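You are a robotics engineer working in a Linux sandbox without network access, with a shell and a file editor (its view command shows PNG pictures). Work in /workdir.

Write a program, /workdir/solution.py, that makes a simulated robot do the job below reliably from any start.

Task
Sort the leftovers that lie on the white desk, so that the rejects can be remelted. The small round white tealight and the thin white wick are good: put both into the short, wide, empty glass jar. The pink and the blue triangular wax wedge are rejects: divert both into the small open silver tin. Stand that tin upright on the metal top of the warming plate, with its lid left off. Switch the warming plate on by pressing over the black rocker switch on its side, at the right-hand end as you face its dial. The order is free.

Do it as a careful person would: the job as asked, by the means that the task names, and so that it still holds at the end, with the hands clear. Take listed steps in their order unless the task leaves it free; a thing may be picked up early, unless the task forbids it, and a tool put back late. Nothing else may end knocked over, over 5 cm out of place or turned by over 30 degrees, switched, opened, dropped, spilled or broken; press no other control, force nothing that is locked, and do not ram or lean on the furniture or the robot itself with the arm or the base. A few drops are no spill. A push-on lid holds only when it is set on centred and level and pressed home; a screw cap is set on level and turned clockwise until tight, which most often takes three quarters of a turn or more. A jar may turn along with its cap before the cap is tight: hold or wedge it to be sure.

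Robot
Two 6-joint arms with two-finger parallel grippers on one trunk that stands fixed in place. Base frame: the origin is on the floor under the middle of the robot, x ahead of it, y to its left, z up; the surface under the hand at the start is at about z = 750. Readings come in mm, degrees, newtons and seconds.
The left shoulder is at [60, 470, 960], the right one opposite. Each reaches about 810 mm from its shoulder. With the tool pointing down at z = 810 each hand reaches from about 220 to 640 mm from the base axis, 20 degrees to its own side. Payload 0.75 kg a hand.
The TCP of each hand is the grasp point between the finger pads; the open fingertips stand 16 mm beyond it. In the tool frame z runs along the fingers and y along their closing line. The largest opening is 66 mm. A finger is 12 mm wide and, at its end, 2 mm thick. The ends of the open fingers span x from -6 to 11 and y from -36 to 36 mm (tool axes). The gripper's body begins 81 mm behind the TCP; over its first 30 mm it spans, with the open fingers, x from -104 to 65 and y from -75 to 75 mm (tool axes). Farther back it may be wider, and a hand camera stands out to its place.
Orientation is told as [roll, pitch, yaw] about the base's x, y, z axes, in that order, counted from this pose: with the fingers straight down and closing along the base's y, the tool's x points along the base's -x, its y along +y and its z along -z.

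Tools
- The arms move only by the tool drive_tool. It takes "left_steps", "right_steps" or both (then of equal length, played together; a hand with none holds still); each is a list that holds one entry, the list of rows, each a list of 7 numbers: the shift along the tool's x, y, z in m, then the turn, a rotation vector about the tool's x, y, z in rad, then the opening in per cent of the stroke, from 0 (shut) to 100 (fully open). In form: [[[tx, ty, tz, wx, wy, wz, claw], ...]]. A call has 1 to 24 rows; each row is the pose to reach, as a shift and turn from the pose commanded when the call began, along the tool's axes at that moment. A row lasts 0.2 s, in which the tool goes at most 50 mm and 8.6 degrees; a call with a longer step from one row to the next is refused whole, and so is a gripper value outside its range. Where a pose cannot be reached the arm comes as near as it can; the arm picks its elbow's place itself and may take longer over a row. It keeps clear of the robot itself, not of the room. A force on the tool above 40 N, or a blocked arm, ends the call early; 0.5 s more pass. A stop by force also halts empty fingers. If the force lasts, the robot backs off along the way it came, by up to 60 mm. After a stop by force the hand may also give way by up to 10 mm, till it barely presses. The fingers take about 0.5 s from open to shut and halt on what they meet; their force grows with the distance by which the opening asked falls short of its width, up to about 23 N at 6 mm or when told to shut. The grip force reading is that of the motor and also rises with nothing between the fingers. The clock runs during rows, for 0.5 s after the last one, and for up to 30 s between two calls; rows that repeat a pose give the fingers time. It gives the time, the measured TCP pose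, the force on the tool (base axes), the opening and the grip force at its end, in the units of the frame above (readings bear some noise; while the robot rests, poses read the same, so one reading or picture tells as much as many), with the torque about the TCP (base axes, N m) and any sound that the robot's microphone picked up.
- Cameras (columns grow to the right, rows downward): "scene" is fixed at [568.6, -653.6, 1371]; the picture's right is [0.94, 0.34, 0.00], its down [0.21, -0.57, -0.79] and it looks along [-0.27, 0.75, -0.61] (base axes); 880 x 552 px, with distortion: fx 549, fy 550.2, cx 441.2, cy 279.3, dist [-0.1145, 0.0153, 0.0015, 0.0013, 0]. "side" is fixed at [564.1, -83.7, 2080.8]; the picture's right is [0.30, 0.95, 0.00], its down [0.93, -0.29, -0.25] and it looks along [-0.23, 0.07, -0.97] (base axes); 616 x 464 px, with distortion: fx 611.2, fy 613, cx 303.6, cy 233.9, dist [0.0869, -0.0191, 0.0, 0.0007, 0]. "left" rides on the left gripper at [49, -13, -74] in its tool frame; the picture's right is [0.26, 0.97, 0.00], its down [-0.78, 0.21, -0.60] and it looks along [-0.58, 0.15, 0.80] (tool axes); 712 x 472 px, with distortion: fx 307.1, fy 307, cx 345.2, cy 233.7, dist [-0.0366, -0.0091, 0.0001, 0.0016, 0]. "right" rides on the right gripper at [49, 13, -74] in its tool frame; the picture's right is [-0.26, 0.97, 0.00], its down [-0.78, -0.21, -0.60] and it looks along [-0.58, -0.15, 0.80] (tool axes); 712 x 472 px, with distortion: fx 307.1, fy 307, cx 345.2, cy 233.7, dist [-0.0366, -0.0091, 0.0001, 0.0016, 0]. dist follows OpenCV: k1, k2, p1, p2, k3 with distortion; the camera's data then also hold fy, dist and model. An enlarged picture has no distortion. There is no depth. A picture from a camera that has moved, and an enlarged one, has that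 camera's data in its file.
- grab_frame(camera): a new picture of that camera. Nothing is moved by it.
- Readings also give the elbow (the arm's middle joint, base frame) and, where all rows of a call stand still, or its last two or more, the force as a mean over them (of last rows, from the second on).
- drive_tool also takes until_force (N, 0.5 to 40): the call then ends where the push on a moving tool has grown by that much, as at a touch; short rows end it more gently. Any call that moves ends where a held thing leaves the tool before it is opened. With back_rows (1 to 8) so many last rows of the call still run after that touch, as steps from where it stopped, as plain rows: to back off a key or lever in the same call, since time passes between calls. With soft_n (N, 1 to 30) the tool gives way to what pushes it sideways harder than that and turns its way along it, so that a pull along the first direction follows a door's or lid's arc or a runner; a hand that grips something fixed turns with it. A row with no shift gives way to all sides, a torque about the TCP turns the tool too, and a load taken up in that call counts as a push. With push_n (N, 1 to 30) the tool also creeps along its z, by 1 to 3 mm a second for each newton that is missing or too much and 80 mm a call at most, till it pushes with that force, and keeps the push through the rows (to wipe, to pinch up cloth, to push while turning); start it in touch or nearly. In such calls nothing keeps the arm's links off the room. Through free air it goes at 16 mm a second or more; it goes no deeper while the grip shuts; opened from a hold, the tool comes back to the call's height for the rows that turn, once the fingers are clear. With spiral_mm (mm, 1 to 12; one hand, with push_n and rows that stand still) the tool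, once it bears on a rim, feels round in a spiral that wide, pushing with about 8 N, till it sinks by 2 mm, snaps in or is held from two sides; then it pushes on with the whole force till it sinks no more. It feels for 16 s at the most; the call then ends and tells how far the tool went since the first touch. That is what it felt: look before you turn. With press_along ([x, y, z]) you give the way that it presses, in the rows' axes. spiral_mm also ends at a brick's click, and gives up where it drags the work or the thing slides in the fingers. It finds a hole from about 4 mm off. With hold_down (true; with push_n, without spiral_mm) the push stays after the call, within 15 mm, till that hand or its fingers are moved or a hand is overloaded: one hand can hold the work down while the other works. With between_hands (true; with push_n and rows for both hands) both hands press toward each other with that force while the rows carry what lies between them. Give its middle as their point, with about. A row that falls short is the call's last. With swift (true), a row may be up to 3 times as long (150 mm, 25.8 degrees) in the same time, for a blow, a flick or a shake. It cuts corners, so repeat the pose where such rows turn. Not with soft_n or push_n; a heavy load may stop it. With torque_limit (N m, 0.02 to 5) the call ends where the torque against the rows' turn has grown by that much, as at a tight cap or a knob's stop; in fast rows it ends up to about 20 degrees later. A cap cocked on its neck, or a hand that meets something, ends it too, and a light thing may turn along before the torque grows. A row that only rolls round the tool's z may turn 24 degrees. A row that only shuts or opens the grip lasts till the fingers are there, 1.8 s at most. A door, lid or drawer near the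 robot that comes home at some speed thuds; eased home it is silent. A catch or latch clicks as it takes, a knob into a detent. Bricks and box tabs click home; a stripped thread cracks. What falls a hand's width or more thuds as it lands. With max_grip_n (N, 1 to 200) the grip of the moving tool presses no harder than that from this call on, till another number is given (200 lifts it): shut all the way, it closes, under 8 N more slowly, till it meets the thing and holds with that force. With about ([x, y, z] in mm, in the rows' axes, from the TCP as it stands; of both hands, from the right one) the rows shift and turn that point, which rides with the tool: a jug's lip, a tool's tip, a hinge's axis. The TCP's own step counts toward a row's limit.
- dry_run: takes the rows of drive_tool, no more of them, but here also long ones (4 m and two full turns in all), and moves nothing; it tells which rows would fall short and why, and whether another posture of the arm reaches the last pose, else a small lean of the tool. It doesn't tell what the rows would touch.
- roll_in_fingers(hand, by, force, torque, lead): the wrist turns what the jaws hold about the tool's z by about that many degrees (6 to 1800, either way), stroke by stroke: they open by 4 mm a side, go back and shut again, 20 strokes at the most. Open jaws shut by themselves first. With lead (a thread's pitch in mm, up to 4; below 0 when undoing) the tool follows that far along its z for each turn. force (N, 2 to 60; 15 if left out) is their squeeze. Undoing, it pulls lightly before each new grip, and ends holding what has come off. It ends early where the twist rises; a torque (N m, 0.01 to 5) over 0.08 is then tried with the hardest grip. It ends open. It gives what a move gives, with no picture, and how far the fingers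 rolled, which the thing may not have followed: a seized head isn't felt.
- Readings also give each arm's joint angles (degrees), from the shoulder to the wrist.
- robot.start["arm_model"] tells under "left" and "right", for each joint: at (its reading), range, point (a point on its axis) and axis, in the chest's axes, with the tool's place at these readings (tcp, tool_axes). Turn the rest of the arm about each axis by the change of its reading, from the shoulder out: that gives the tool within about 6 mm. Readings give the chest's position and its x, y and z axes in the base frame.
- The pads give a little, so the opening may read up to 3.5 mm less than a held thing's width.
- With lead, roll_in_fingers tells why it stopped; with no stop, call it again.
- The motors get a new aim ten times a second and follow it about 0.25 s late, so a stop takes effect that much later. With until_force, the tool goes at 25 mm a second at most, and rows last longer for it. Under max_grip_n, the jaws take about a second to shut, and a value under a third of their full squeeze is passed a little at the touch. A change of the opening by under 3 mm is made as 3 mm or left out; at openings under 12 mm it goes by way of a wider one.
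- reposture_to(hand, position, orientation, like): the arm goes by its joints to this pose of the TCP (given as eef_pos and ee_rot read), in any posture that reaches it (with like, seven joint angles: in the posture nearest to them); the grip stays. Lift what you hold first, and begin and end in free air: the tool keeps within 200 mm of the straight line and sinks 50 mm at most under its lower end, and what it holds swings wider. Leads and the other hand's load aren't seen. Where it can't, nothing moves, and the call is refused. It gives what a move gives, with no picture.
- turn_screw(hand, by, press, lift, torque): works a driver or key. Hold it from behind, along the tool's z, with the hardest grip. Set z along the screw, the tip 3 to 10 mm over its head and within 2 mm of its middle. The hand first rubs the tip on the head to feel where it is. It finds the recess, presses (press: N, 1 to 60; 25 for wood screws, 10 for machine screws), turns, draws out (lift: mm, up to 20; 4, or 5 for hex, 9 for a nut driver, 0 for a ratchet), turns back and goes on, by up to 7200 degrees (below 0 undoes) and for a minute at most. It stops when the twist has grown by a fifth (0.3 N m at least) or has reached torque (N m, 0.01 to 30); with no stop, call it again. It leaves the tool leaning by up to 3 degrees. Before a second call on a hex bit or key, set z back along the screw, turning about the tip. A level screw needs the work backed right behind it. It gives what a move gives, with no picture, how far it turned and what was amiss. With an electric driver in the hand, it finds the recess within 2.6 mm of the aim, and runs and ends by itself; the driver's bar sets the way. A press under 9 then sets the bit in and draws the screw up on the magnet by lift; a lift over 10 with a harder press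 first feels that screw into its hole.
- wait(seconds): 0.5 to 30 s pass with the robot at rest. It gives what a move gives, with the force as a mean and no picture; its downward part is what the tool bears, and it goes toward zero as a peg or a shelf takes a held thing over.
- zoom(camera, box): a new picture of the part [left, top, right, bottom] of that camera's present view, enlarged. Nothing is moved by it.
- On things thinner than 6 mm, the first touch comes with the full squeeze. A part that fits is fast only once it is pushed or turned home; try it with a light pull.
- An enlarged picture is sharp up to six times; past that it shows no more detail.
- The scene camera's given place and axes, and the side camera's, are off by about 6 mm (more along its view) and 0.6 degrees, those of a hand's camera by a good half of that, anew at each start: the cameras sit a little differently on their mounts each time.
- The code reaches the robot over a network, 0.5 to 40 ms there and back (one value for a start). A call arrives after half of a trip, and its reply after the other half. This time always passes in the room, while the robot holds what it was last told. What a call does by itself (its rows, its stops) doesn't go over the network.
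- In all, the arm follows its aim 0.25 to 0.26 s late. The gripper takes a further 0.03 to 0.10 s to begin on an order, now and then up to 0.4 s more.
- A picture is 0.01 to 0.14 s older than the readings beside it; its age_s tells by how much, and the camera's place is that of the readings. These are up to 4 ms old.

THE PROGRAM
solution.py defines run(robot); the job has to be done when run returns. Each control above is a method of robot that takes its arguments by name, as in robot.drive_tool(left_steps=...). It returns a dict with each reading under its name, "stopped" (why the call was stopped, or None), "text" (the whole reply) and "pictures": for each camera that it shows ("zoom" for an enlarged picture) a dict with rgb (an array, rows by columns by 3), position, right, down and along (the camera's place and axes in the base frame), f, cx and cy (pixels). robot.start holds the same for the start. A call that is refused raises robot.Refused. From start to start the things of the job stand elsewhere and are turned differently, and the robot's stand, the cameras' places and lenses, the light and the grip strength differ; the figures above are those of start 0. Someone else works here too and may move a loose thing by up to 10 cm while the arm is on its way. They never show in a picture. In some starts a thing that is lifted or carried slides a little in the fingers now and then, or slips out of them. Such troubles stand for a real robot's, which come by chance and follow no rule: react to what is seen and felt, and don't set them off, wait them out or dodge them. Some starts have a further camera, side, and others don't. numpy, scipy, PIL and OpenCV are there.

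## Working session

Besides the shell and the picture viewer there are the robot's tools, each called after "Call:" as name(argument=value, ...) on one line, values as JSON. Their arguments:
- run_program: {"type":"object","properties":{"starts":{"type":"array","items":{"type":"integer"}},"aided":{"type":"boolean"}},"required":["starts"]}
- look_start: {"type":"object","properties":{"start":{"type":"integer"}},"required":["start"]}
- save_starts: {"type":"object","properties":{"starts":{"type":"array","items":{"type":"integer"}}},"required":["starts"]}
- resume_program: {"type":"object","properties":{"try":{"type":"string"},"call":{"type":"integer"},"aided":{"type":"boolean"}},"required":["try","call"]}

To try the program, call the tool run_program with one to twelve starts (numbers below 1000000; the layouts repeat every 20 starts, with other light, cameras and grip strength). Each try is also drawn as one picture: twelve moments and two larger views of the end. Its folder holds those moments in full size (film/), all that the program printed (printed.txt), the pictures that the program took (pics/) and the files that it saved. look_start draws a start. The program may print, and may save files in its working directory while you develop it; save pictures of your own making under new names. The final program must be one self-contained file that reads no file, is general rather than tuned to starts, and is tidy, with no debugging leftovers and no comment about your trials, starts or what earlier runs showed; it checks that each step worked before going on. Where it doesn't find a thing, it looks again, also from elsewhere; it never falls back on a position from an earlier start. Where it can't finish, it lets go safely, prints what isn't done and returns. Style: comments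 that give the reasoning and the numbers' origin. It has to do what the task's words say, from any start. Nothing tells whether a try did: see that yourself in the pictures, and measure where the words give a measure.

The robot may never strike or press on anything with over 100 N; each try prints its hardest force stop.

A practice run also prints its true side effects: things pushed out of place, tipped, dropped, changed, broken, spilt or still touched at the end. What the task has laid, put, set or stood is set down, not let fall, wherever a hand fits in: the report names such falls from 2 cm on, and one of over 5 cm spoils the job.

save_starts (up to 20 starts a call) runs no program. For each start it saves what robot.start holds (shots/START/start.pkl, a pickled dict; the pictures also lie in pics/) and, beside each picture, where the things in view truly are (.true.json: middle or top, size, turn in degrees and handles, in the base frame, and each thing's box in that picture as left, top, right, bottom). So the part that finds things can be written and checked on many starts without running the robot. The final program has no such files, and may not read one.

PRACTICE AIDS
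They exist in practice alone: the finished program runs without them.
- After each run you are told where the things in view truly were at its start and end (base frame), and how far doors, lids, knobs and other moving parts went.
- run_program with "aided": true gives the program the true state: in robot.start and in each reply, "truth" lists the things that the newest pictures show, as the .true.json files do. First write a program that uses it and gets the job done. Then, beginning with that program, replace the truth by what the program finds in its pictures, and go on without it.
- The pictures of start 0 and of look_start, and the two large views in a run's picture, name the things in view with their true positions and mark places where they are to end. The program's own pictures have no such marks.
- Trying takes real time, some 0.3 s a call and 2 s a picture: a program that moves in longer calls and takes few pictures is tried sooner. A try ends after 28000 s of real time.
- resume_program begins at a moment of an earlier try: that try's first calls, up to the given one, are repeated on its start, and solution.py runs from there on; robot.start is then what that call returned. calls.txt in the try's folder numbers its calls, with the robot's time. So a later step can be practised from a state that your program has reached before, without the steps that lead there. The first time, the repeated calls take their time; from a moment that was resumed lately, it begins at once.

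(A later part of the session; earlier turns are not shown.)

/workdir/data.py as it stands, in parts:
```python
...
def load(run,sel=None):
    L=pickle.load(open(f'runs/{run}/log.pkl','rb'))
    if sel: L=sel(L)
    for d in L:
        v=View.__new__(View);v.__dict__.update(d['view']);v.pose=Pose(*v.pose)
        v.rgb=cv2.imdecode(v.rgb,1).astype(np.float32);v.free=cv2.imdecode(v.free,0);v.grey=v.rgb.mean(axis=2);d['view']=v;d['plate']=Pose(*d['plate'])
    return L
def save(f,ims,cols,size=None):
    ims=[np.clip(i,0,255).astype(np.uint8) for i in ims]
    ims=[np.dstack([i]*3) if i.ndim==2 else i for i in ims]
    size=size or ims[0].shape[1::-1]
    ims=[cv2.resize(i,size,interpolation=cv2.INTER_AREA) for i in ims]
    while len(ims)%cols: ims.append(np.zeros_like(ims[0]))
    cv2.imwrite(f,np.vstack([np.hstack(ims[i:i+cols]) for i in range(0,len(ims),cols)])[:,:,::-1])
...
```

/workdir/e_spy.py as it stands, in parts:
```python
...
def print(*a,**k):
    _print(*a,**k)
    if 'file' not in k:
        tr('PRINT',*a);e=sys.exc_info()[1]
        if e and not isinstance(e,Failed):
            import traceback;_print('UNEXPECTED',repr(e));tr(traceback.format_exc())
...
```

```bash
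cd /workdir && cat src/a_geom.py src/c_view.py; cat e_spy.py data.py
```

```text
"""Sort the candle leftovers, stand the tin on the warming plate and switch the plate on.

Lengths are in mm and angles in degrees, in the robot's base frame unless said otherwise.
"""
import contextlib
import copy
import functools
import itertools
from typing import NamedTuple

import cv2
import numpy as np
from scipy import ndimage, optimize, spatial
from scipy.spatial.transform import Rotation

UP = np.array([0.0, 0.0, 1.0])
DESK = 750.0


class Failed(Exception):
    """A step did not work; the text says what was seen or felt."""


# ------------------------------------------------------------------------------------------
# Poses and the arm's kinematics
# ------------------------------------------------------------------------------------------

def rot_x(angle):
    c, s = np.cos(np.radians(angle)), np.sin(np.radians(angle))
    return np.array([[1, 0, 0], [0, c, -s], [0, s, c]])


def rot_y(angle):
    c, s = np.cos(np.radians(angle)), np.sin(np.radians(angle))
    return np.array([[c, 0, s], [0, 1, 0], [-s, 0, c]])


def rot_z(angle):
    c, s = np.cos(np.radians(angle)), np.sin(np.radians(angle))
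    return np.array([[c, -s, 0], [s, c, 0], [0, 0, 1]])


def from_rotvec(vector):
    return cv2.Rodrigues(np.radians(np.asarray(vector, float)))[0]


def to_rotvec(matrix):
    return np.degrees(Rotation.from_matrix(matrix).as_rotvec())


def heading(angle):
    return rot_z(angle)[:, 0]


def bearing(vector):
    return np.degrees(np.arctan2(vector[1], vector[0]))


def unit(vector):
    return vector / np.linalg.norm(vector, axis=-1, keepdims=True)


def at_height(xy, z):
    xy = np.asarray(xy, float)[..., :2]
    return np.concatenate([xy, np.full(xy.shape[:-1] + (1,), float(z))], axis=-1)


def apart(a, b):
    """The distance between two places as seen from above."""
    return float(np.hypot(a[0] - b[0], a[1] - b[1]))


class Pose(NamedTuple):
    """A frame: its origin and its axes as columns."""
    p: np.ndarray
    R: np.ndarray

    def place(self, points):
        return np.asarray(points, float) @ self.R.T + self.p

    def local(self, points):
        return (np.asarray(points, float) - self.p) @ self.R

    def then(self, inner):
        return Pose(self.place(inner.p), self.R @ inner.R)

    def inverse(self):
        return Pose(-self.p @ self.R, self.R.T)

    def moved(self, shift):
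        return Pose(self.p + shift, self.R)

    def nudged(self, six):
        """This frame shifted by six[:3] and turned by six[3:], both in its own axes."""
        return Pose(self.place(six[:3]), self.R @ from_rotvec(six[3:]))


ORIGIN = Pose(np.zeros(3), np.eye(3))
TOOL_DOWN = np.diag([-1.0, 1.0, -1.0])      # the tool's axes at roll = pitch = yaw = 0


class Chain:
    """One arm's six joints. The lengths are those between the axes in the robot's arm_model."""
    UPPER, FORE, HAND, BEND = 305.85, 300.0, 199.75, 11.23
    # Narrower than the joints' ranges: near full stretch friction alone reads as almost the
    # 40 N that stops a call, and near a straight wrist the two roll joints swing wildly.
    LOW = np.array([-150, -95, 38, -120, 14, -168])
    HIGH = np.array([150, 66, 160, 120, 121, 168])

    def __init__(self, side):
        self.sign = 1 if side == "right" else -1
        self.shoulder = np.array([60.0, -470.0 * self.sign, 959.9])

    def links(self, q):
        swing = rot_z(self.sign * q[0])
        elbow = self.shoulder + swing @ rot_y(q[1] + self.BEND)[:, 2] * self.UPPER
        fore = swing @ rot_y(q[1] + q[2] - 90)
        wrist = elbow + fore[:, 0] * self.FORE
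        rolled = fore @ rot_x(self.sign * q[3])
        axes = rolled @ rot_y(q[4]) @ rot_x(self.sign * q[5]) @ rot_y(90)
        return elbow, wrist, rolled, Pose(wrist + axes[:, 2] * self.HAND, axes)

    def pose(self, q):
        return self.links(q)[3]

    def joints(self, pose):
        """The elbow-up angles for a tool pose, or None where the arm is too short."""
        wrist = pose.p - pose.R[:, 2] * self.HAND - self.shoulder
        cosine = (wrist @ wrist - self.UPPER ** 2 - self.FORE ** 2) / (2 * self.UPPER * self.FORE)
        if abs(cosine) > 1:
            return None
        fold = np.arccos(cosine)
        lean = (np.arctan2(np.hypot(*wrist[:2]), wrist[2])
                - np.arctan2(self.FORE * np.sin(fold), self.UPPER + self.FORE * cosine))
        swing, lift, bend = bearing(wrist), np.degrees(lean) - self.BEND, np.degrees(fold) + self.BEND
        m = (rot_z(swing) @ rot_y(lift + bend - 90)).T @ pose.R @ rot_y(-90)
        return np.array([self.sign * swing, lift, bend,
                         self.sign * np.degrees(np.arctan2(m[1, 0], -m[2, 0])),
                         np.degrees(np.arccos(np.clip(m[0, 0], -1, 1))),
                         self.sign * np.degrees(np.arctan2(m[0, 1], m[0, 2]))])

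    def weight_torques(self, q):
        """N m that the links' weight (0.8, 0.75 and 0.85 kg) puts on each joint."""
        elbow, wrist, rolled, tool = self.links(q)
        side = rot_z(self.sign * q[0])[:, 1]
        axes = [UP, side, side, self.sign * rolled[:, 0], rolled[:, 1], tool.R[:, 2]]
        pivots = [self.shoulder, self.shoulder, elbow, wrist, wrist, wrist]
        masses = [(0.3 * self.shoulder + 0.7 * elbow, 0.8, 2), ((elbow + wrist) / 2, 0.75, 3),
                  (tool.p - 120 * tool.R[:, 2], 0.85, 6)]
        torques = np.zeros(6)
        for (centre, kg, carried_by), j in itertools.product(masses, range(6)):
            if j < carried_by:
                x, y = (centre - pivots[j])[:2] / 1000
                torques[j] += 9.81 * kg * (axes[j][1] * x - axes[j][0] * y)
        return torques


# ------------------------------------------------------------------------------------------
# Pictures
# ------------------------------------------------------------------------------------------

def given_pose(picture):
    """A camera's frame (right, down, along) as its picture tells it."""
    axes = np.column_stack([picture["right"], picture["down"], picture["along"]])
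    return Pose(np.array(picture["position"], float), Rotation.from_matrix(axes).as_matrix())


def sample(image, uv):
    """An image's values at fractional pixel places; uv has any shape that ends in 2."""
    return ndimage.map_coordinates(image, [uv[..., 1], uv[..., 0]], order=1, mode="nearest")


class Sheet(NamedTuple):
    """A picture redrawn as if seen from straight above: rows run along x, columns along y."""
    rgb: np.ndarray
    seen: np.ndarray
    corner: np.ndarray
    step: float

    def xy(self, rows_and_columns):
        return self.corner + self.step * np.asarray(rows_and_columns, float)


class View:
    """A picture with its lens, the camera's pose and the pixels that show the room."""

    def __init__(self, picture, pose):
        self.rgb = np.asarray(picture["rgb"], np.float32)
        self.grey = self.rgb.mean(axis=2)
        self.focal = np.array([picture["f"], picture.get("fy") or picture["f"]], float)
        self.centre = np.array([picture["cx"], picture["cy"]], float)
        self.dist = np.array(picture.get("dist", np.zeros(5)), float)
        self.pose = pose
        self.free = np.pad(np.ones_like(self.grey[2:-2, 2:-2], np.uint8), 2)

    def within(self, frame):
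        """The same view with that frame for its room, so that sheets lie in the frame's planes."""
        view = copy.copy(self)
        view.pose = frame.inverse().then(self.pose)
        return view

    def project(self, points, pose=None):
        local = (pose or self.pose).local(points)
        # Points behind or far beside the camera are held where the lens model still rises.
        flat = np.clip(local[..., :2] / np.maximum(local[..., 2:], 1.0), -1.45, 1.45)
        x, y = flat[..., 0], flat[..., 1]
        k1, k2, p1, p2, k3 = self.dist
        r2 = x * x + y * y
        gain = 1 + r2 * (k1 + r2 * (k2 + r2 * k3))
        bent = np.stack([x * gain + 2 * p1 * x * y + p2 * (r2 + 2 * x * x),
                         y * gain + 2 * p2 * x * y + p1 * (r2 + 2 * y * y)], axis=-1)
        return bent * self.focal + self.centre

    def hide(self, points, margin=0):
        """Mark what a convex body with these corners covers."""
        hull = cv2.convexHull(np.rint(self.project(points)).astype(np.int32))
        cv2.fillConvexPoly(self.free, hull, 0)
        if margin:
            cv2.polylines(self.free, [hull], True, 0, 2 * int(margin) + 1)

    def pixel_size(self, point):
        """The mm that one pixel covers at this point, square to the line of sight."""
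        offset = self.pose.local(point)
        return float(max(offset[2], 1.0) / self.focal[0])

    def sheet(self, low, high, z, step):
        """The level plane at z between two corners, at step mm to the pixel."""
        low = np.asarray(low, float)[:2]
        size = np.ceil((np.asarray(high)[:2] - low) / step).astype(int)
        # Every fourth pixel is projected, with a border, and those between are interpolated.
        knots = 4 * np.moveaxis(np.indices(size // 4 + 3), 0, -1) - 2.5
        uv = self.project(at_height(low + step * knots, z)).astype(np.float32)
        uv = cv2.resize(uv, None, fx=4, fy=4)[4:4 + size[0], 4:4 + size[1]]
        shrink = step / self.pixel_size(at_height(low + step * size / 2, z))
        source = cv2.GaussianBlur(self.rgb, (0, 0), 0.4 * min(shrink, 4)) if shrink > 1.3 else self.rgb
        rgb = cv2.remap(source, uv, None, cv2.INTER_LINEAR, borderMode=cv2.BORDER_REPLICATE)
        return Sheet(rgb, cv2.remap(self.free, uv, None, cv2.INTER_NEAREST) > 0, low, step)


def peaks(score, spacing, least):
    """Rows and columns of a map's local maxima above least, best first, to a part of a pixel."""
    top = (score == ndimage.maximum_filter(score, int(spacing) | 1)) & (score > least)
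    top[[0, -1]] = top[:, [0, -1]] = False
    r, c = np.nonzero(top)
    order = np.argsort(-score[r, c])
    r, c = r[order], c[order]

    def vertex(before, after):
        return 0.5 * (after - before) / np.maximum(2 * score[r, c] - before - after, 1e-9)

    return np.column_stack([r + vertex(score[r - 1, c], score[r + 1, c]),
                            c + vertex(score[r, c - 1], score[r, c + 1])]), score[r, c]

import pickle,time,sys
np.set_printoptions(precision=1,suppress=True,linewidth=200)
NAMES={'tealight':'tealight','empty candle jar':'jar','waxed wick':'wick','candle tin':'tin','candle tin lid':'lid'}
LOG=[];CALLS=[];JOB=[];TR=open('trace.txt','w')
def tr(*a): print(f'{SPY.t:5.0f}',*a,file=TR,flush=True)
class Spy:
    t=0
    def __init__(s,robot): s.r=robot;s.start=robot.start;s.Refused=robot.Refused;s.T={};s.raw={};s.W={};s.note(robot.start)
    def note(s,r):
        s.t=r.get('time_s',s.t)
        W=[t for t in r.get('truth',[]) if t['name']=='wax wedge' and t['centre'][1]<550]
        if not s.W and len(W)==2: W.sort(key=lambda t:t['centre'][1]);s.W={'pink wedge':W[0],'blue wedge':W[1]}
        elif s.W and W:
            perm=min(itertools.permutations(s.W,len(W)),key=lambda pm:sum(np.linalg.norm(np.subtract(s.W[n]['centre'],t['centre']))**.5 for n,t in zip(pm,W)))
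            for n,t in zip(perm,W): s.W[n]=t
        old=dict(s.T);s.T.update(s.W)
        for t in r.get('truth',[]):
            if t['name'] in NAMES: s.T[NAMES[t['name']]]=t
        for n,t in old.items():
            d=np.subtract(s.T[n]['centre'],t['centre'])
            if np.linalg.norm(d)>4 and JOB and n in JOB[0].places: tr('  MOVED',n,d,[int(np.linalg.norm(a.pose.p-t['centre'])) for a in JOB[0].arms])
    def __getattr__(s,n):
        f=getattr(s.r,n)
        def g(**k):
            r=f(**k);s.note(r);CALLS.append((n,k,r.get('text'),JOB and [(tuple(a.command),a.claw) for a in JOB[0].arms]))
            if r.get('stopped') or 'heard' in r.get('text',''): tr('  call',len(CALLS),r.get('stopped'),[l for l in r['text'].split('\n') if 'heard' in l])
            return r
        return g
def keep(tag,v,arm=None):
    if len(LOG)>260: return
    j=JOB[0];d=dict(v.__dict__,pose=tuple(v.pose),rgb=cv2.imencode('.png',v.rgb.astype(np.uint8))[1],free=cv2.imencode('.png',v.free)[1],grey=None)
    LOG.append(dict(tag=tag,view=d,T=dict(SPY.T),places={k:tuple(p) for k,p in j.places.items()},plate=j.plate and tuple(j.plate),arm=arm and (arm.side,tuple(arm.pose),arm.opening,arm.load),held=j.held and (j.held[1],tuple(j.held[2].tool)),done=set(j.done),call=len(CALLS)))
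def wrap(cls,name,after=None,before=None):
    f=getattr(cls,name)
    def g(s,*a,**k):
        if before: before(s,*a)
        r=f(s,*a,**k)
        if after: after(s,r,*a)
        return r
    setattr(cls,name,g)
def caller():
    f=sys._getframe()
    while f:
        if f.f_code.co_name in('survey','spot','follow_up','measure_hold','switch_on','press_rocker'): return f.f_code.co_name+(' '+f.f_locals['name'] if f.f_code.co_name in('spot','measure_hold') else '')
        f=f.f_back
wrap(Arm,'look',lambda s,v,*a: caller() and keep(caller(),v,s))
wrap(FixedCamera,'look',lambda s,v,*a: caller() and keep(caller(),v))
wrap(Desk,'__init__',lambda s,r,*a:JOB.append(s))
def err(n,p):
    if n not in SPY.T: return ''
    t=SPY.T[n];return f' e{(p.p-t["centre"])[:2]}'+('' if n in RINGS else f'{(bearing(p.R[:,0])-t["yaw"]+180)%360-180:.0f}°')
def pl(n,p): return f'{n[:4]}{p.p[:2].round()}'+('' if n in RINGS else f'{bearing(p.R[:,0]):.0f}°')+('' if p.p[2]==DESK else '^')+err(n,p)
wrap(Desk,'survey',lambda s,r,*a:tr('survey',len(CALLS),*[pl(n,p) for n,p in s.places.items()]))
wrap(Desk,'spot',lambda s,r,arm,n:tr(' spot',len(CALLS),bool(r),pl(n,s.places[n]) if n in s.places else n+' lost'))
wrap(Desk,'has_arrived',lambda s,r,n:tr('arrived',n,r,SPY.T.get(n,{}).get('centre'),SPY.T.get(n,{}).get('tilt')))
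wrap(Job,'plan',lambda s,r,n:tr('plan',len(CALLS),n,r[0].side,'lean',r[1].lean,'w',r[1].width,r[1].opening,'tilt %.0f'%np.degrees(np.arcsin(r[1].tool.R[2,1])),r[2]))
wrap(Job,'pick',lambda s,r,n:tr(' picked',len(CALLS),s.held[0].opening))
wrap(Job,'measure_hold',lambda s,r:tr(' hold',s.held[0].opening,s.held[2].tool.inverse().p,'%.0f'%bearing(s.held[2].tool.R[:,1])))
wrap(Job,'let_go',before=lambda s,o:tr(' letgo',len(CALLS),s.held[0].opening,'lean %.0f'%np.degrees(np.arccos(-s.held[0].pose.R[2,2])),'low %.1f'%s.held[0].pose.place(s.held[0].load)[:,2].min()))
wrap(Job,'recover',before=lambda s:tr('RECOVER',len(CALLS),[a.pose.p for a in s.arms],[a.opening for a in s.arms]))
_ps=panel_shift
def panel_shift(v,p):
    r=_ps(v,p);tr('panel',r);return r
_run=run;_print=print
def print(*a,**k):
    _print(*a,**k)
    if 'file' not in k:
        tr('PRINT',*a);e=sys.exc_info()[1]
        if e and not isinstance(e,Failed):
            import traceback;_print('UNEXPECTED',repr(e));tr(traceback.format_exc())
def run(robot):
    global SPY
    SPY=Spy(robot)
    try: _run(SPY)
    finally: pickle.dump(LOG,open('log.pkl','wb'));pickle.dump(CALLS,open('calls.pkl','wb'))
import pickle,glob,cv2,numpy as np
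from lib import *
np.set_printoptions(precision=1,suppress=True,linewidth=200)
def load(run,sel=None):
    L=pickle.load(open(f'runs/{run}/log.pkl','rb'))
    if sel: L=sel(L)
    for d in L:
        v=View.__new__(View);v.__dict__.update(d['view']);v.pose=Pose(*v.pose)
        v.rgb=cv2.imdecode(v.rgb,1).astype(np.float32);v.free=cv2.imdecode(v.free,0);v.grey=v.rgb.mean(axis=2);d['view']=v;d['plate']=Pose(*d['plate'])
    return L
def save(f,ims,cols,size=None):
    ims=[np.clip(i,0,255).astype(np.uint8) for i in ims]
    ims=[np.dstack([i]*3) if i.ndim==2 else i for i in ims]
    size=size or ims[0].shape[1::-1]
    ims=[cv2.resize(i,size,interpolation=cv2.INTER_AREA) for i in ims]
    while len(ims)%cols: ims.append(np.zeros_like(ims[0]))
    cv2.imwrite(f,np.vstack([np.hstack(ims[i:i+cols]) for i in range(0,len(ims),cols)])[:,:,::-1])
def truth(d,n):
    t=d['T'][n];return Pose(at_height(t['centre'],DESK),rot_z(t['yaw']))
```

```bash
cd /workdir && cat src/e_arm.py; ls runs | tr '\n' ' '; nproc; free -g
```

```text
# ------------------------------------------------------------------------------------------
# One arm: true poses in, rows out
# ------------------------------------------------------------------------------------------

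NO_LOAD = np.zeros((0, 3))


class Stopped(Failed):
    """The robot ended a move early."""


class Arm:
    """Moves one arm by true tool poses.

    Three things lie between a command and the true pose. Each joint sags under the links'
    weight and sticks by a fixed angle short of its aim; both show in the readings and are
    added to the command beforehand. Each reading is also off by an angle that only a camera
    can tell; calibrate() finds those.
    """
    SAG = np.array([0, 0.17, 0.09, 1.0, 0.7, 0])             # degrees for each N m
    STICK = np.array([0.18, 1.05, 0.48, 0.16, 0.22, 0.22])   # degrees
    SPREAD = np.array([1.2, 0.5, 0.5, 3, 3, 3, 0.8, 0.8, 0.8, 0.4, 0.4, 0.4, 0.5, 0.5, 0.5])

    def __init__(self, robot, side):
        self.robot, self.side, self.chain = robot, side, Chain(side)
        self.errors = np.zeros(15)      # joint offsets, the tool's nudge, the shoulder's shift
        self.way = np.zeros(6)          # the way that each joint last moved
        self.claw = STROKE
        self.load = NO_LOAD             # points of what is held, in the tool frame
        self.guard = 8.0                # commands lie up to this far from the readings
        self.heard = ""
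        self.take(robot.start)
        self.command, self.unsure = self.told, True     # the commanded pose; whether it is a guess
        self.mount = self.told.inverse().then(given_pose(robot.start["pictures"][side]))

    def take(self, reply):
        angles = Rotation.from_euler("xyz", reply[self.side + "_ee_rot"], degrees=True)
        self.told = Pose(np.array(reply[self.side + "_eef_pos"], float), angles.as_matrix() @ TOOL_DOWN)
        # The pose is told more finely than the joint angles, so these are taken from it.
        coarse, fine = np.delete(reply[self.side + "_joint angles"], 2), self.chain.joints(self.told)
        self.q = fine if fine is not None and np.abs(fine - coarse).max() < 1 else coarse
        self.opening = float(reply[self.side + "_opening"])
        self.force = np.array(reply[self.side + "_contact_force"], float)
        self.heard += str(reply.get("text", ""))

    def pose_at(self, q, errors=None):
        errors = self.errors if errors is None else errors
        return self.chain.pose(q + errors[:6]).nudged(errors[6:12]).moved(errors[12:])

    def camera_at(self, q, errors):
        return self.pose_at(q, errors).then(self.mount)

    def solve(self, pose):
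        """The readings at which the tool truly has this pose, or None if the arm is too short."""
        nudge = ORIGIN.nudged(self.errors[6:12])
        q = self.chain.joints(pose.moved(-self.errors[12:]).then(nudge.inverse()))
        return None if q is None else q - self.errors[:6]

    def joints_for(self, pose, slack=0.0):
        """The same, but None also for a pose that strains a joint or is too near the plank."""
        q = self.solve(pose)
        if q is None or np.any((q < Chain.LOW - slack) | (q > Chain.HIGH + slack)):
            return None
        # The robot guards its plank as if the fingers were fully open, and goes by the command.
        near = pose.p[0] < 330 and pose.p[2] < 950
        if near and clearance(self.chain.pose(q).place(gripper_points(STROKE)), [PLANK]) < self.guard - slack / 2:
            return None
        return q

    @property
    def pose(self):
        return self.pose_at(self.q)

    def points(self, opening=None):
        return np.vstack([gripper_points(self.opening if opening is None else opening), self.load])

    def aim(self, q):
        """The command that leaves the joints at q when they arrive by self.way."""
        return self.chain.pose(q - self.SAG * self.chain.weight_torques(q) + self.STICK * self.way)

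    def find_command(self):
        """Rows count from the commanded pose. At the start and after a stop that is unknown,
        and a reposture to the place where the tool already is makes it known."""
        self.way = np.zeros(6)
        pose = self.aim(self.q)
        angles = Rotation.from_matrix(pose.R @ TOOL_DOWN).as_euler("xyz", degrees=True)
        like = np.insert(self.q, 2, 0.0)
        self.take(self.robot.reposture_to(hand=self.side, position=pose.p.tolist(),
                                          orientation=angles.tolist(), like=like.tolist()))
        self.command, self.unsure = pose, False

    def drive(self, poses, **options):
        """Send commanded poses, cut into rows and calls of the lengths that drive_tool takes."""
        steps = []
        for pose in poses:
            last = steps[-1] if steps else self.command
            shift, turn = pose.p - last.p, to_rotvec(last.R.T @ pose.R)
            count = int(max(np.linalg.norm(shift) / 48, np.linalg.norm(turn) / 8.3)) + 1
            steps += [Pose(last.p + shift * k / count, last.R @ from_rotvec(turn * k / count))
                      for k in range(1, count + 1)]
        for first in range(0, len(steps), 24):
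            part, back = steps[first:first + 24], self.command.inverse()
            rows = [[*(step.p / 1000).tolist(), *np.radians(to_rotvec(step.R)).tolist(),
                     float(100 * self.claw / STROKE)] for step in map(back.then, part)]
            reply = self.robot.drive_tool(**{self.side + "_steps": [rows]}, **options)
            self.take(reply)
            self.command = part[-1]
            short = "out of reach" in reply["text"]
            if reply["stopped"] or short:
                # The robot now holds about the pose that it reads; travel() makes that exact.
                self.command, self.way, self.unsure = self.told, np.zeros(6), True
                self.guard += 3 * ("body" in reply["text"])
                raise Stopped(f"the {self.side} arm stopped: {reply['stopped'] or 'out of reach'}")

    def follow(self, path, onward=False, **options):
        """Go through these joint readings, one to a row; onward, the way the joints last went."""
        poses, play = [], self.q.copy()
        for q in path:
            # A joint counts as turning back once it is asked back by more than its noise.
            moving = (np.abs(q - play) > 0.04) & (not onward)
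            self.way = np.where(moving, np.sign(q - play), self.way)
            play = np.where(moving, q, play)
            poses.append(self.aim(q))
        self.drive(poses, **options)

    def line(self, start, goal, step, slack=6.0):
        """Joint readings along a straight line, step mm to a row, or None if out of reach.

        The tool turns as it would if the joints went straight from end to end, which never
        leads the wrist through the end of its range.
        """
        first, last = self.solve(start), self.joints_for(goal, slack)
        if first is None or last is None:
            return None
        count = int(max(np.linalg.norm(goal.p - start.p) / step, np.abs(last - first).max() / 6.5)) + 1
        keep = np.linalg.norm(to_rotvec(start.R.T @ goal.R)) < 20 and abs(last[5] - first[5]) < 90
        path = []
        for share in np.arange(1, count + 1) / count:
            axes = (start.R @ from_rotvec(share * to_rotvec(start.R.T @ goal.R)) if keep
                    else self.pose_at(first + share * (last - first)).R)
            path.append(self.joints_for(Pose(start.p + share * (goal.p - start.p), axes), slack + 6))
        return None if any(q is None for q in path) else path

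    def slide(self, goal, step=12.0, within=None, **options):
        """Go straight to a pose; with within, correct until the readings are that near (mm)."""
        path = self.line(self.pose, goal, step)
        if path is None:
            raise Failed(f"the {self.side} arm cannot reach {goal.p.round()}")
        self.follow(path + path[-1:], **options)
        if within:
            self.settle(goal, within)

    def settle(self, goal, within):
        """Correct the tool's place with the three big joints; the wrist's only jump about."""
        asked, stick, turned = self.chain.joints(self.command), self.STICK, np.zeros(6, bool)
        for _ in range(4):
            miss = goal.p - self.pose.p
            if np.linalg.norm(miss) < within:
                return
            effect = np.column_stack([self.pose_at(self.q + turn).p - self.pose.p for turn in np.eye(6)[:3]])
            short = np.append(np.linalg.solve(effect, miss), np.zeros(3))
            moving = np.abs(short) > 0.07
            way = np.where(moving, np.sign(short), self.way)
            # A joint that overshot on turning back sticks less than was allowed for.
            stick = np.where(turned & (way != self.way), np.maximum(stick - np.abs(short) / 2, 0), stick)
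            asked = asked + 0.9 * short * moving + stick * (way - self.way)
            turned, self.way = way != self.way, way
            self.drive([self.chain.pose(asked)] * 2)

    def touch(self, pose):
        """Lower the tool to about this pose, till something stops it.

        The arm gives 1 to 2 N for each mm that it is held back, so steps of 2 mm are gentle.
        """
        self.slide(pose.moved(6 * UP), 8, within=1.5)
        self.slide(pose.moved(3 * UP))
        force, lag = self.force[2], self.pose.p[2] - pose.p[2] - 3
        for depth in range(0, 9, 2):
            if depth > 4 and self.joints_for(pose.moved(-depth * UP), 6) is None:
                break
            self.slide(pose.moved(-depth * UP), onward=True)
            held_back = self.pose.p[2] - pose.p[2] + depth - min(lag, 1)
            if held_back > 3 or (held_back > 1 and self.force[2] - force > 3.5):
                break

    def route(self, goal, solids, step, start=None):
        """Up, across and down to a pose, no higher than it takes to clear the solids."""
        start, points = start or self.pose, self.points()
        ends = min(clearance(end.place(points), solids) for end in (start, goal))
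        low = min(start.p[2], goal.p[2])
        for height in low + np.array([0, 15, 30, 45, 60, 80, 100, 125, 150, 180, 220, 260]):
            stops = [start] + [end.moved(UP * max(0, height - end.p[2])) for end in (start, goal)] + [goal]
            legs = [self.line(a, b, step) for a, b in zip(stops, stops[1:])
                    if a is stops[1] or np.linalg.norm(a.p - b.p) > 1]
            if any(leg is None for leg in legs):
                continue
            across = legs[int(height - start.p[2] > 1)]
            swept = np.array([self.pose_at(q).place(points) for q in across])
            # The jar may have been moved unseen, so all but the shortest ways pass above its rim.
            floor = DESK if np.linalg.norm(swept - swept[0], axis=2).max() < 30 else DESK + 82
            if min(clearance(swept, solids), swept[..., 2].min() - floor) >= min(18.0, max(ends - 1, 8.0)):
                return [q for leg in legs for q in leg]
        return None

    def travel(self, goal, solids, step=30.0, within=None):
        if self.unsure:
            self.find_command()
        path = self.route(goal, solids, step)
        if path is None:
            # From one stretched pose to another the way leads back in, over the arm's own side.
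            via = self.rest_pose(reach=380, swing=25)
            legs = self.route(via, solids, step), self.route(goal, solids, step, via)
            if None in legs:
                raise Failed(f"no clear way for the {self.side} arm to {goal.p.round()}")
            path = legs[0] + legs[1]
        self.follow(path + path[-1:])
        if within:
            self.settle(goal, within)

    def rest_pose(self, reach=270.0, swing=0.0):
        """High in front of its own shoulder, where the hand is out of everybody's way."""
        angle = self.chain.sign * swing
        return Pose(at_height(self.chain.shoulder + reach * heading(angle), 1030), rot_z(angle) @ TOOL_DOWN)

    def grip(self, opening, **options):
        self.claw = float(np.clip(opening, 0, STROKE))
        self.drive([self.command] * 3, **options)

    def ease(self):
        """Stop pressing: aim at the pose that the tool has."""
        self.way = np.zeros(6)
        self.drive([self.aim(self.q)])

    def feel(self):
        self.take(self.robot.wait(seconds=0.5))

    def look(self, points=None, margin=1.25):
        """A picture from the hand's camera, enlarged round the points if some are given."""
        view = take_view(self.robot, self.side, self.pose.then(self.mount), points, margin)
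        for side, (low, high) in itertools.product((-1, 1), ((0, 30), (30, 62))):
            corners = [finger_section(up, self.opening, side) for up in (low, high)]
            view.hide(self.pose.place(np.vstack(corners)), view.focal[0] / 55)
        if len(self.load):
            view.hide(self.pose.place(self.load), view.focal[0] / 30)
        return view


def take_view(robot, camera, pose, points=None, margin=1.25):
    """A new picture of a camera whose true pose is known, enlarged round the points if given."""
    if points is not None:
        whole = View(robot.start["pictures"][camera], pose)
        size = np.array(whole.grey.shape[::-1], float)
        uv = whole.project(points).reshape(-1, 2)
        # Past six times an enlargement shows no more.
        box = size * np.clip((np.ptp(uv, axis=0) * margin / size).max(), 1 / 6, 1)
        corner = np.clip((uv.min(axis=0) + uv.max(axis=0) - box) / 2, 0, size - box)
        if box[0] < 0.8 * size[0]:
            reply = robot.zoom(camera=camera, box=[int(v) for v in (*corner, *(corner + box))])
            return View(reply["pictures"]["zoom"], pose)
    return View(robot.grab_frame(camera=camera)["pictures"][camera], pose)

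002_start13 003_start0 004_start0 005_start0 005_start13 005_start5 006_start0 006_start13 007_start0 008_start0 009_start0 010_start0 010_start6 011_start0 012_start0 013_start0 013_start1 013_start2 013_start3 014_start2 015_start2 016_start13 016_start18 016_start22 016_start4 016_start8 017_start5 017_start6 018_start107 019_start29 019_start30 019_start31 019_start32 019_start34 019_start35 019_start36 019_start37 019_start39 020_start32 020_start37 021_start32 021_start37 022_start32 022_start37 022_start52 022_start57 023_start40 023_start41 023_start42 023_start43 023_start44 023_start47 023_start48 023_start53 024_start40 025_start40 026_start61 026_start62 026_start65 026_start66 027_start45 027_start46 027_start49 027_start50 027_start51 027_start54 027_start55 027_start56 027_start58 027_start59 027_start72 027_start77 2
               total        used        free      shared  buff/cache   available
Mem:               3           0           3           0           0           3
Swap:              0           0           0
```

```bash
cd /workdir && for s in 45 56 51; do echo == $s; cat runs/027_start$s/trace.txt | cut -c1-150; done; echo == 58; grep -n "wick" runs/027_start58/trace.txt | head -14 | cut -c1-200
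```

```text
== 45
   71 survey 58 jar[ 288. -156.] e[-0.3  1.9] tin[269. 121.] e[-2.   1.4] lid[ 550. -316.] e[-0.1  4.3] teal[ 500. -175.] e[-0.8  2.9] pink[337.  -9.]
   71 plan 58 tealight right lean 0 w 38 56 tilt 0 None
   94  spot 60 True teal[ 500. -175.] e[-0.7  3.1]
   96  spot 62 True teal[ 500. -175.] e[-1.   3.2]
  101  hold 36.5 [ 3.6  0.  27.3] 120
  101  picked 65 36.5
  105  hold 36.5 [ 3.6  0.  27.3] 120
  105  spot 67 True jar[ 287. -157.] e[-1.1  1.1]
  110  spot 73 True jar[ 287. -157.] e[-1.1  1.4]
  113  letgo 74 36.5 lean 0 low 803.3
  120  spot 79 True jar[ 287. -157.] e[-1.   0.9]
  120 arrived tealight True [287.0, -160.0, 765.0] 0
  120 plan 79 wick right lean 5 w 2.5 20.5 tilt 0 None
  127  spot 81 True wick[434. -90.]-17° e[-2.2  0.7]1°
  131  spot 83 True wick[435. -91.]-17° e[-0.5 -0.5]1°
  141  hold 1.3 [-24.2   0.   19.5] -90
  141  picked 92 1.3
  146  hold 1.3 [-24.2   0.   19.5] -90
  146  spot 94 True jar[ 287. -157.] e[-0.8  1. ]
  153  letgo 98 1.3 lean 45 low 792.4
  161  spot 103 True jar[ 287. -157.] e[-1.1  0.9]
  161 arrived wick False [289.0, -161.0, 806.0] 53
  185 survey 131 jar[ 288. -156.] e[-0.4  2. ] tin[269. 122.] e[-1.9  1.6] lid[ 550. -316.] e[0.4 4.5] pink[337.  -9.]-96° e[-0.8  2.1]0° blue[287. 22
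  208  spot 133 True jar[ 287. -157.] e[-0.8  1. ]
  208 arrived wick True [289.0, -161.0, 806.0] 53
  208 plan 133 pink wedge left lean 0 w 39 57 tilt 0 None
  222  spot 136 True pink[337.  -9.]-96° e[-1.   2.1]0°
  227  spot 138 True pink[337.  -9.]-96° e[-0.9  2. ]0°
  239  hold 37.8 [ 2.3 -0.4 16.6] -90
  239  picked 147 37.8
  249  hold 37.8 [ 2.1 -0.3 16.6] -90
  249  spot 151 True tin[269. 121.] e[-2.3  0.8]
  256  spot 155 True tin[268. 121.] e[-2.8  1.2]
  258  letgo 156 37.8 lean 0 low 795.0
  264  spot 161 True tin[269. 121.] e[-2.4  1.3]
  264 arrived pink wedge True [271.0, 119.0, 757.0] 0
  264 plan 161 blue wedge left lean 0 w 39 57 tilt 0 None
  268  spot 163 True blue[287. 225.]-168° e[-3.   1.5]-1°
  273  spot 165 True blue[286. 224.]-168° e[-3.6  1.4]-1°
  286  hold 38.0 [ 4.7 -3.  16.6] -90
  286  picked 176 38.0
  292  hold 38.0 [ 3.6 -0.3 16.6] -90
  292  spot 179 True tin[268. 122.] e[-2.7  2. ]
  300  spot 184 True tin[268. 121.] e[-2.6  1.2]
  301  letgo 185 38.0 lean 0 low 794.5
  309  spot 190 True tin[269. 122.] e[-2.2  1.5]
  309 arrived blue wedge True [271.0, 121.0, 763.0] 0
  309 plan 190 tin left lean 0 w 2 20 tilt 0 None
  312  spot 192 True tin[269. 122.] e[-2.1  1.5]
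  314  spot 194 True tin[269. 121.] e[-2.2  1.2]
  320  hold 1.7 [  3.6 -31.   55.3] 45
  320  picked 198 1.7
  329  letgo 204 1.7 lean 0 low 864.7
  335  spot 208 True tin[534. 162.]^ e[-2.   2.5]
  335 arrived tin True [536.0, 159.0, 887.0] 0
  343 panel [-0.8 -0.1  0.2]
  351   call 219 None ['heard: click']
  365  spot 226 True tin[534. 162.]^ e[-2.4  2.9]
  365 arrived tin True [536.0, 159.0, 887.0] 0
  368 PRINT All done.
== 56
   72 survey 58 jar[ 279. -163.] e[ 0.  -3.9] tin[350. 157.] e[ 4.8 -5.3] lid[ 548. -278.] e[-2.3 -8.5] teal[ 565. -108.] e[-0.1 -9.4] pink[263. 136.]
   72 plan 58 tealight right lean 20 w 38 56 tilt 0 None
   95  spot 60 True teal[ 564. -108.] e[-0.7 -8.6]
   98  spot 62 True teal[ 564. -108.] e[-0.7 -8.6]
  106  hold 36.4 [ 7.3 -0.  26.3] 120
  106  picked 69 36.4
  111  hold 36.4 [ 7.3 -0.  26.3] 120
  111  spot 71 True jar[ 278. -163.] e[-0.9 -3.6]
  117  spot 77 True jar[ 278. -163.] e[-1.3 -3.6]
  119  letgo 78 36.4 lean 10 low 800.0
  125  spot 83 True jar[ 278. -163.] e[-1.  -3.4]
  125 arrived tealight True [282.0, -159.0, 765.0] 0
  125 plan 83 wick left lean 25 w 2.5 20.5 tilt 0 None
  140  spot 87 True wick[294.  28.]10° e[ 6.1 -2.8]-1°
  143  spot 89 True wick[295.  29.]10° e[ 6.5 -2.5]-1°
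  153  hold 1.4 [-20.8   0.   30.3] -90
  153  picked 97 1.4
  165  hold 1.4 [-20.8   0.   30.3] -90
  165  spot 101 True jar[ 278. -163.] e[-0.5 -3.2]
  177  letgo 109 1.4 lean 45 low 780.9
  187  spot 114 True jar[ 277. -162.] e[-1.7 -2.4]
  187 arrived wick False [281.0, -174.0, 821.0] 50
  213 survey 142 jar[ 279. -163.] e[ 0.1 -3.2] tin[350. 157.] e[ 4.8 -5.4] lid[ 548. -278.] e[-2.3 -8.3] pink[263. 136.]84° e[ 4. -4.]1° blue[303. 373
  238  spot 144 True jar[ 278. -163.] e[-0.9 -3.4]
  238 arrived wick True [281.0, -174.0, 821.0] 50
  238 plan 144 pink wedge left lean 0 w 34.5 52.5 tilt 0 None
  247  spot 147 True pink[263. 137.]81° e[ 3.8 -3.4]-2°
  252  spot 149 True pink[263. 136.]84° e[ 3.6 -3.7]1°
  268  hold 33.7 [14.9  5.1 16.6] 20
  268  picked 162 33.7
  274  hold 33.7 [14.3  7.  16.6] 20
  274  spot 165 True tin[349. 157.] e[ 4.1 -4.7]
  282  spot 170 True tin[352. 155.] e[ 7.2 -6.8]
  283  letgo 171 33.7 lean 0 low 795.6
  289  spot 176 True tin[349. 157.] e[ 4.3 -5.2]
  289 arrived pink wedge True [344.0, 170.0, 757.0] 0
  289 plan 176 blue wedge left lean 0 w 39 57 tilt 0 None
  292  spot 178 True blue[303. 375.]159° e[ 8.4 -4.3]0°
  297  spot 180 True blue[303. 375.]159° e[ 8.1 -4.3]0°
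  310  hold 37.9 [ 2.6 -0.1 16.6] -90
  310  picked 191 37.9
  317  hold 37.9 [ 2.6 -0.1 16.6] -90
  317  spot 194 True tin[349. 157.] e[ 4.2 -4.7]
  325  spot 200 True tin[349. 156.] e[ 4.4 -5.6]
  327  letgo 201 37.9 lean 0 low 794.9
  332  spot 206 True tin[349. 157.] e[ 4.2 -5.3]
  332 arrived blue wedge True [343.0, 162.0, 763.0] 0
  332 plan 206 tin left lean 0 w 2 20 tilt 0 None
  335  spot 208 True tin[349. 157.] e[ 4.5 -5.3]
  337  spot 210 True tin[350. 157.] e[ 4.6 -5.1]
  345  hold 3.6 [  3.6 -31.   55.3] 45
  345  picked 216 3.6
  352  letgo 221 3.6 lean 0 low 864.4
  358  spot 225 True tin[540. 198.]^ e[ 4.1 -7.5]
  358 arrived tin True [536.0, 206.0, 887.0] 0
  366 panel [-1.3 -0.2  0.4]
  375   call 237 None ['heard: click']
  389  spot 244 True tin[541. 199.]^ e[ 4.6 -7.4]
  389 arrived tin True [536.0, 206.0, 887.0] 0
  392 PRINT All done.
== 51
   78 survey 63 jar[ 272. -107.] e[1.6 2.8] tin[237. 156.] e[-0.8  2.3] lid[ 553. -265.] e[3.3 4.8] teal[575. -73.] e[2.2 4.8] pink[395. 127.]153° e[-
   78 plan 63 tealight right lean 28 w 38 56 tilt 0 None
  100  spot 65 True teal[575. -72.] e[2.  5.7]
  102  spot 67 True teal[575. -72.] e[1.8 5.7]
  108  hold 36.4 [ 8.5  0.  25.6] 120
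  108  picked 71 36.4
  113  hold 36.4 [ 8.5  0.  25.6] 120
  113  spot 73 True jar[ 272. -109.] e[1.6 1.2]
  118  spot 78 True jar[ 271. -108.] e[1.4 1.9]
  120  letgo 79 36.4 lean 20 low 803.5
  128  spot 84 True jar[ 272. -108.] e[1.7 1.6]
  128 arrived tealight False [277.0, -95.0, 776.0] 90
  150 survey 112 jar[ 272. -107.] e[1.6 2.8] tin[237. 156.] e[-0.7  2.3] lid[ 552. -265.] e[2.5 5.1] pink[395. 127.]153° e[-0.9  3.7]1° blue[263. 346.
  173  spot 114 True jar[ 272. -109.] e[1.5 1.5]
  173 arrived tealight False [277.0, -95.0, 776.0] 90
  190 survey 136 jar[ 272. -107.] e[1.7 2.9] tin[237. 156.] e[-0.7  2.2] lid[ 552. -266.] e[2.3 4.5] pink[395. 127.]153° e[-0.9  3.7]1° blue[263. 346.
  190 PRINT tealight: the tealight is not to be seen
  190 RECOVER 136 [array([ 329.8,  469.8, 1030.1]), array([ 496.1, -158.5,  990.5])] [66.0, 66.0]
  190 plan 136 pink wedge left lean 10 w 39 57 tilt 0 None
  217  spot 139 True pink[395. 126.]153° e[-1.5  3.3]1°
  222  spot 141 True pink[394. 126.]153° e[-1.7  2.7]1°
  233  hold 37.9 [ 4.5 -0.3 17.3] -90
  233  picked 149 37.9
  239  hold 37.9 [ 7.6  0.5 16.8] -90
  239  spot 152 True tin[237. 155.] e[-1.2  1.3]
  244  hold 37.9 [ 7.7  0.5 16.8] -90
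  244  spot 155 True tin[236. 157.] e[-2.2  3.3]
  252  spot 161 True tin[236. 156.] e[-1.9  1.5]
  254  letgo 162 37.9 lean 10 low 792.9
  261  spot 167 True tin[237. 158.] e[-1.7  1.9]
  261 arrived pink wedge True [239.0, 156.0, 757.0] 0
  261 plan 167 blue wedge left lean -10 w 39 57 tilt 0 None
  264  spot 169 True blue[263. 346.]99° e[-3.1  1.9]0°
  269  spot 171 True blue[262. 346.]99° e[-3.9  1.8]0°
  279  hold 37.9 [ 2.9 -1.8 17.3] -90
  279  picked 179 37.9
  286  hold 37.9 [ 2.3 -0.3 17.2] -90
  286  spot 182 True tin[237. 158.] e[-2.2  2.4]
  291  spot 185 True tin[237. 158.] e[-2.1  1.7]
  293  letgo 186 37.9 lean 10 low 797.2
  298  spot 191 True tin[237. 159.] e[-1.9  1.5]
  298 arrived blue wedge True [238.0, 158.0, 763.0] 0
  298 plan 191 tin left lean 0 w 2 20 tilt 0 None
  300  spot 193 True tin[237. 159.] e[-1.7  1.7]
  303  spot 195 True tin[237. 158.] e[-2.1  1.3]
  308  hold 3.8 [  3.6 -31.   55.3] 30
  308  picked 199 3.8
  321  letgo 208 3.8 lean 0 low 863.4
  325  spot 212 True tin[535. 214.]^ e[-2.   5.4]
  325 arrived tin True [537.0, 209.0, 887.0] 0
  333 panel [-0.6 -0.1  0.8]
  342   call 223 None ['heard: click']
  356  spot 230 True tin[535. 215.]^ e[-2.4  5.6]
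  356 arrived tin True [537.0, 209.0, 887.0] 0
  377 survey 258 jar[ 272. -107.] e[1.6 2.8] tin[535. 215.]^ e[-2.3  5.8] lid[ 554. -264.] e[3.9 5.5] wick[397. -75.]176° e[1.9 4.1]1°
  388  spot 260 True jar[ 272. -108.] e[1.7 1.7]
  388 arrived tealight False [277.0, -95.0, 776.0] 90
  404 survey 282 jar[ 272. -107.] e[1.7 2.8] tin[535. 214.]^ e[-2.2  5.4] lid[ 553. -266.] e[2.9 4.2] wick[398. -75.]175° e[2.7 4. ]0°
  404 PRINT tealight: the tealight is not to be seen
  404 RECOVER 282 [array([ 329.9,  468.2, 1029.3]), array([ 495.3, -158.2,  989.5])] [65.8, 65.5]
  404 plan 282 wick right lean 5 w 2.5 20.5 tilt 0 None
  420  spot 285 True wick[398. -77.]175° e[3.  1.5]0°
  423  spot 287 True wick[398. -77.]176° e[2.9 1.9]1°
  436  hold 1.3 [31.6  0.  14.6] 90
  436  picked 298 1.3
  447  hold 1.3 [31.6  0.  14.6] 90
  447  spot 302 True jar[ 273. -108.] e[3.  1.9]
  456  letgo 307 1.3 lean 55 low 785.5
  465  spot 312 True jar[ 272. -108.] e[1.6 1.6]
  465 arrived wick True [272.0, -115.0, 806.0] 54
  472  spot 315 True tin[535. 214.]^ e[-2.2  5.4]
  472 arrived tin True [537.0, 209.0, 887.0] 0
  494 survey 343 jar[ 272. -107.] e[1.6 2.9] tin[535. 215.]^ e[-2.4  5.8] lid[ 554. -264.] e[4.1 5.6]
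  501  spot 345 True jar[ 271. -108.] e[1.5 1.5]
  501 arrived tealight False [278.0, -95.0, 776.0] 90
  517 survey 367 jar[ 272. -107.] e[1.7 2.8] tin[535. 215.]^ e[-2.   5.5] lid[ 552. -266.] e[2.3 4.4]
  517 PRINT tealight: the tealight is not to be seen
  517 RECOVER 367 [array([ 329.9,  469. , 1030.1]), array([ 496. , -158.3,  990.1])] [65.8, 65.5]
  530  spot 370 True tin[535. 215.]^ e[-2.4  5.6]
  530 arrived tin True [537.0, 209.0, 887.0] 0
  532 PRINT Not done: tealight
== 58
1:   71 survey 58 jar[ 336. -296.] e[-1.6 -0.2] tin[340.  87.] e[-1.2 -1.1] lid[ 548. -319.] e[-1.7  0.9] teal[ 496. -141.] e[-1.3 -1.8] pink[217.  28.]-60° e[-1.5 -0.4]-1° blue[394. 303.]-60° e[-1.3 
13:  119 plan 77 wick right lean 25 w 2.5 14.5 tilt 20 None
14:  124  spot 79 True wick[ 227. -119.]-82° e[-0. -3.]0°
15:  128  spot 81 True wick[ 228. -130.]-81° e[  0.9 -13.6]1°
16:  131 plan 82 wick right lean 15 w 2.5 14.5 tilt 12 None
17:  134  spot 84 True wick[ 226. -120.]-81° e[-1.  -3.5]1°
18:  134 plan 84 wick right lean 25 w 2.5 14.5 tilt 20 None
19:  139  spot 86 True wick[ 227. -121.]-81° e[-0.3 -4.6]1°
20:  142  spot 88 True wick[ 228. -129.]-81° e[  0.7 -13. ]1°
21:  146 plan 89 wick right lean 15 w 2.5 14.5 tilt 12 None
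22:  149  spot 91 True wick[ 226. -119.]-81° e[-1.3 -3.3]1°
23:  149 plan 91 wick right lean 25 w 2.5 14.5 tilt 20 None
24:  154  spot 93 True wick[ 227. -120.]-81° e[-0.2 -3.7]1°
25:  157  spot 95 True wick[ 228. -129.]-81° e[  0.7 -13.3]1°
```

```bash
cd /workdir && cat > t_a.py <<'E'
from data import *
ims=[]
def sel(calls): return lambda L:[d for d in L if d['call'] in calls]
for run,calls in (('027_start45',(103,133)),('027_start56',(114,144)),('027_start51',(84,114,312)),('027_start58',(79,81))):
    for d in load(run,sel(calls)):
        print(run,d['call'],d['tag'])
        ims.append(d['view'].rgb)
save('pics/a.png',ims,3,(600,398))
E
python3 t_a.py
```

```text
027_start45 103 spot jar
027_start45 133 spot jar
027_start56 114 spot jar
027_start56 144 spot jar
027_start51 84 spot jar
027_start51 114 spot jar
027_start51 312 spot jar
027_start58 79 spot wick
027_start58 81 spot wick
```

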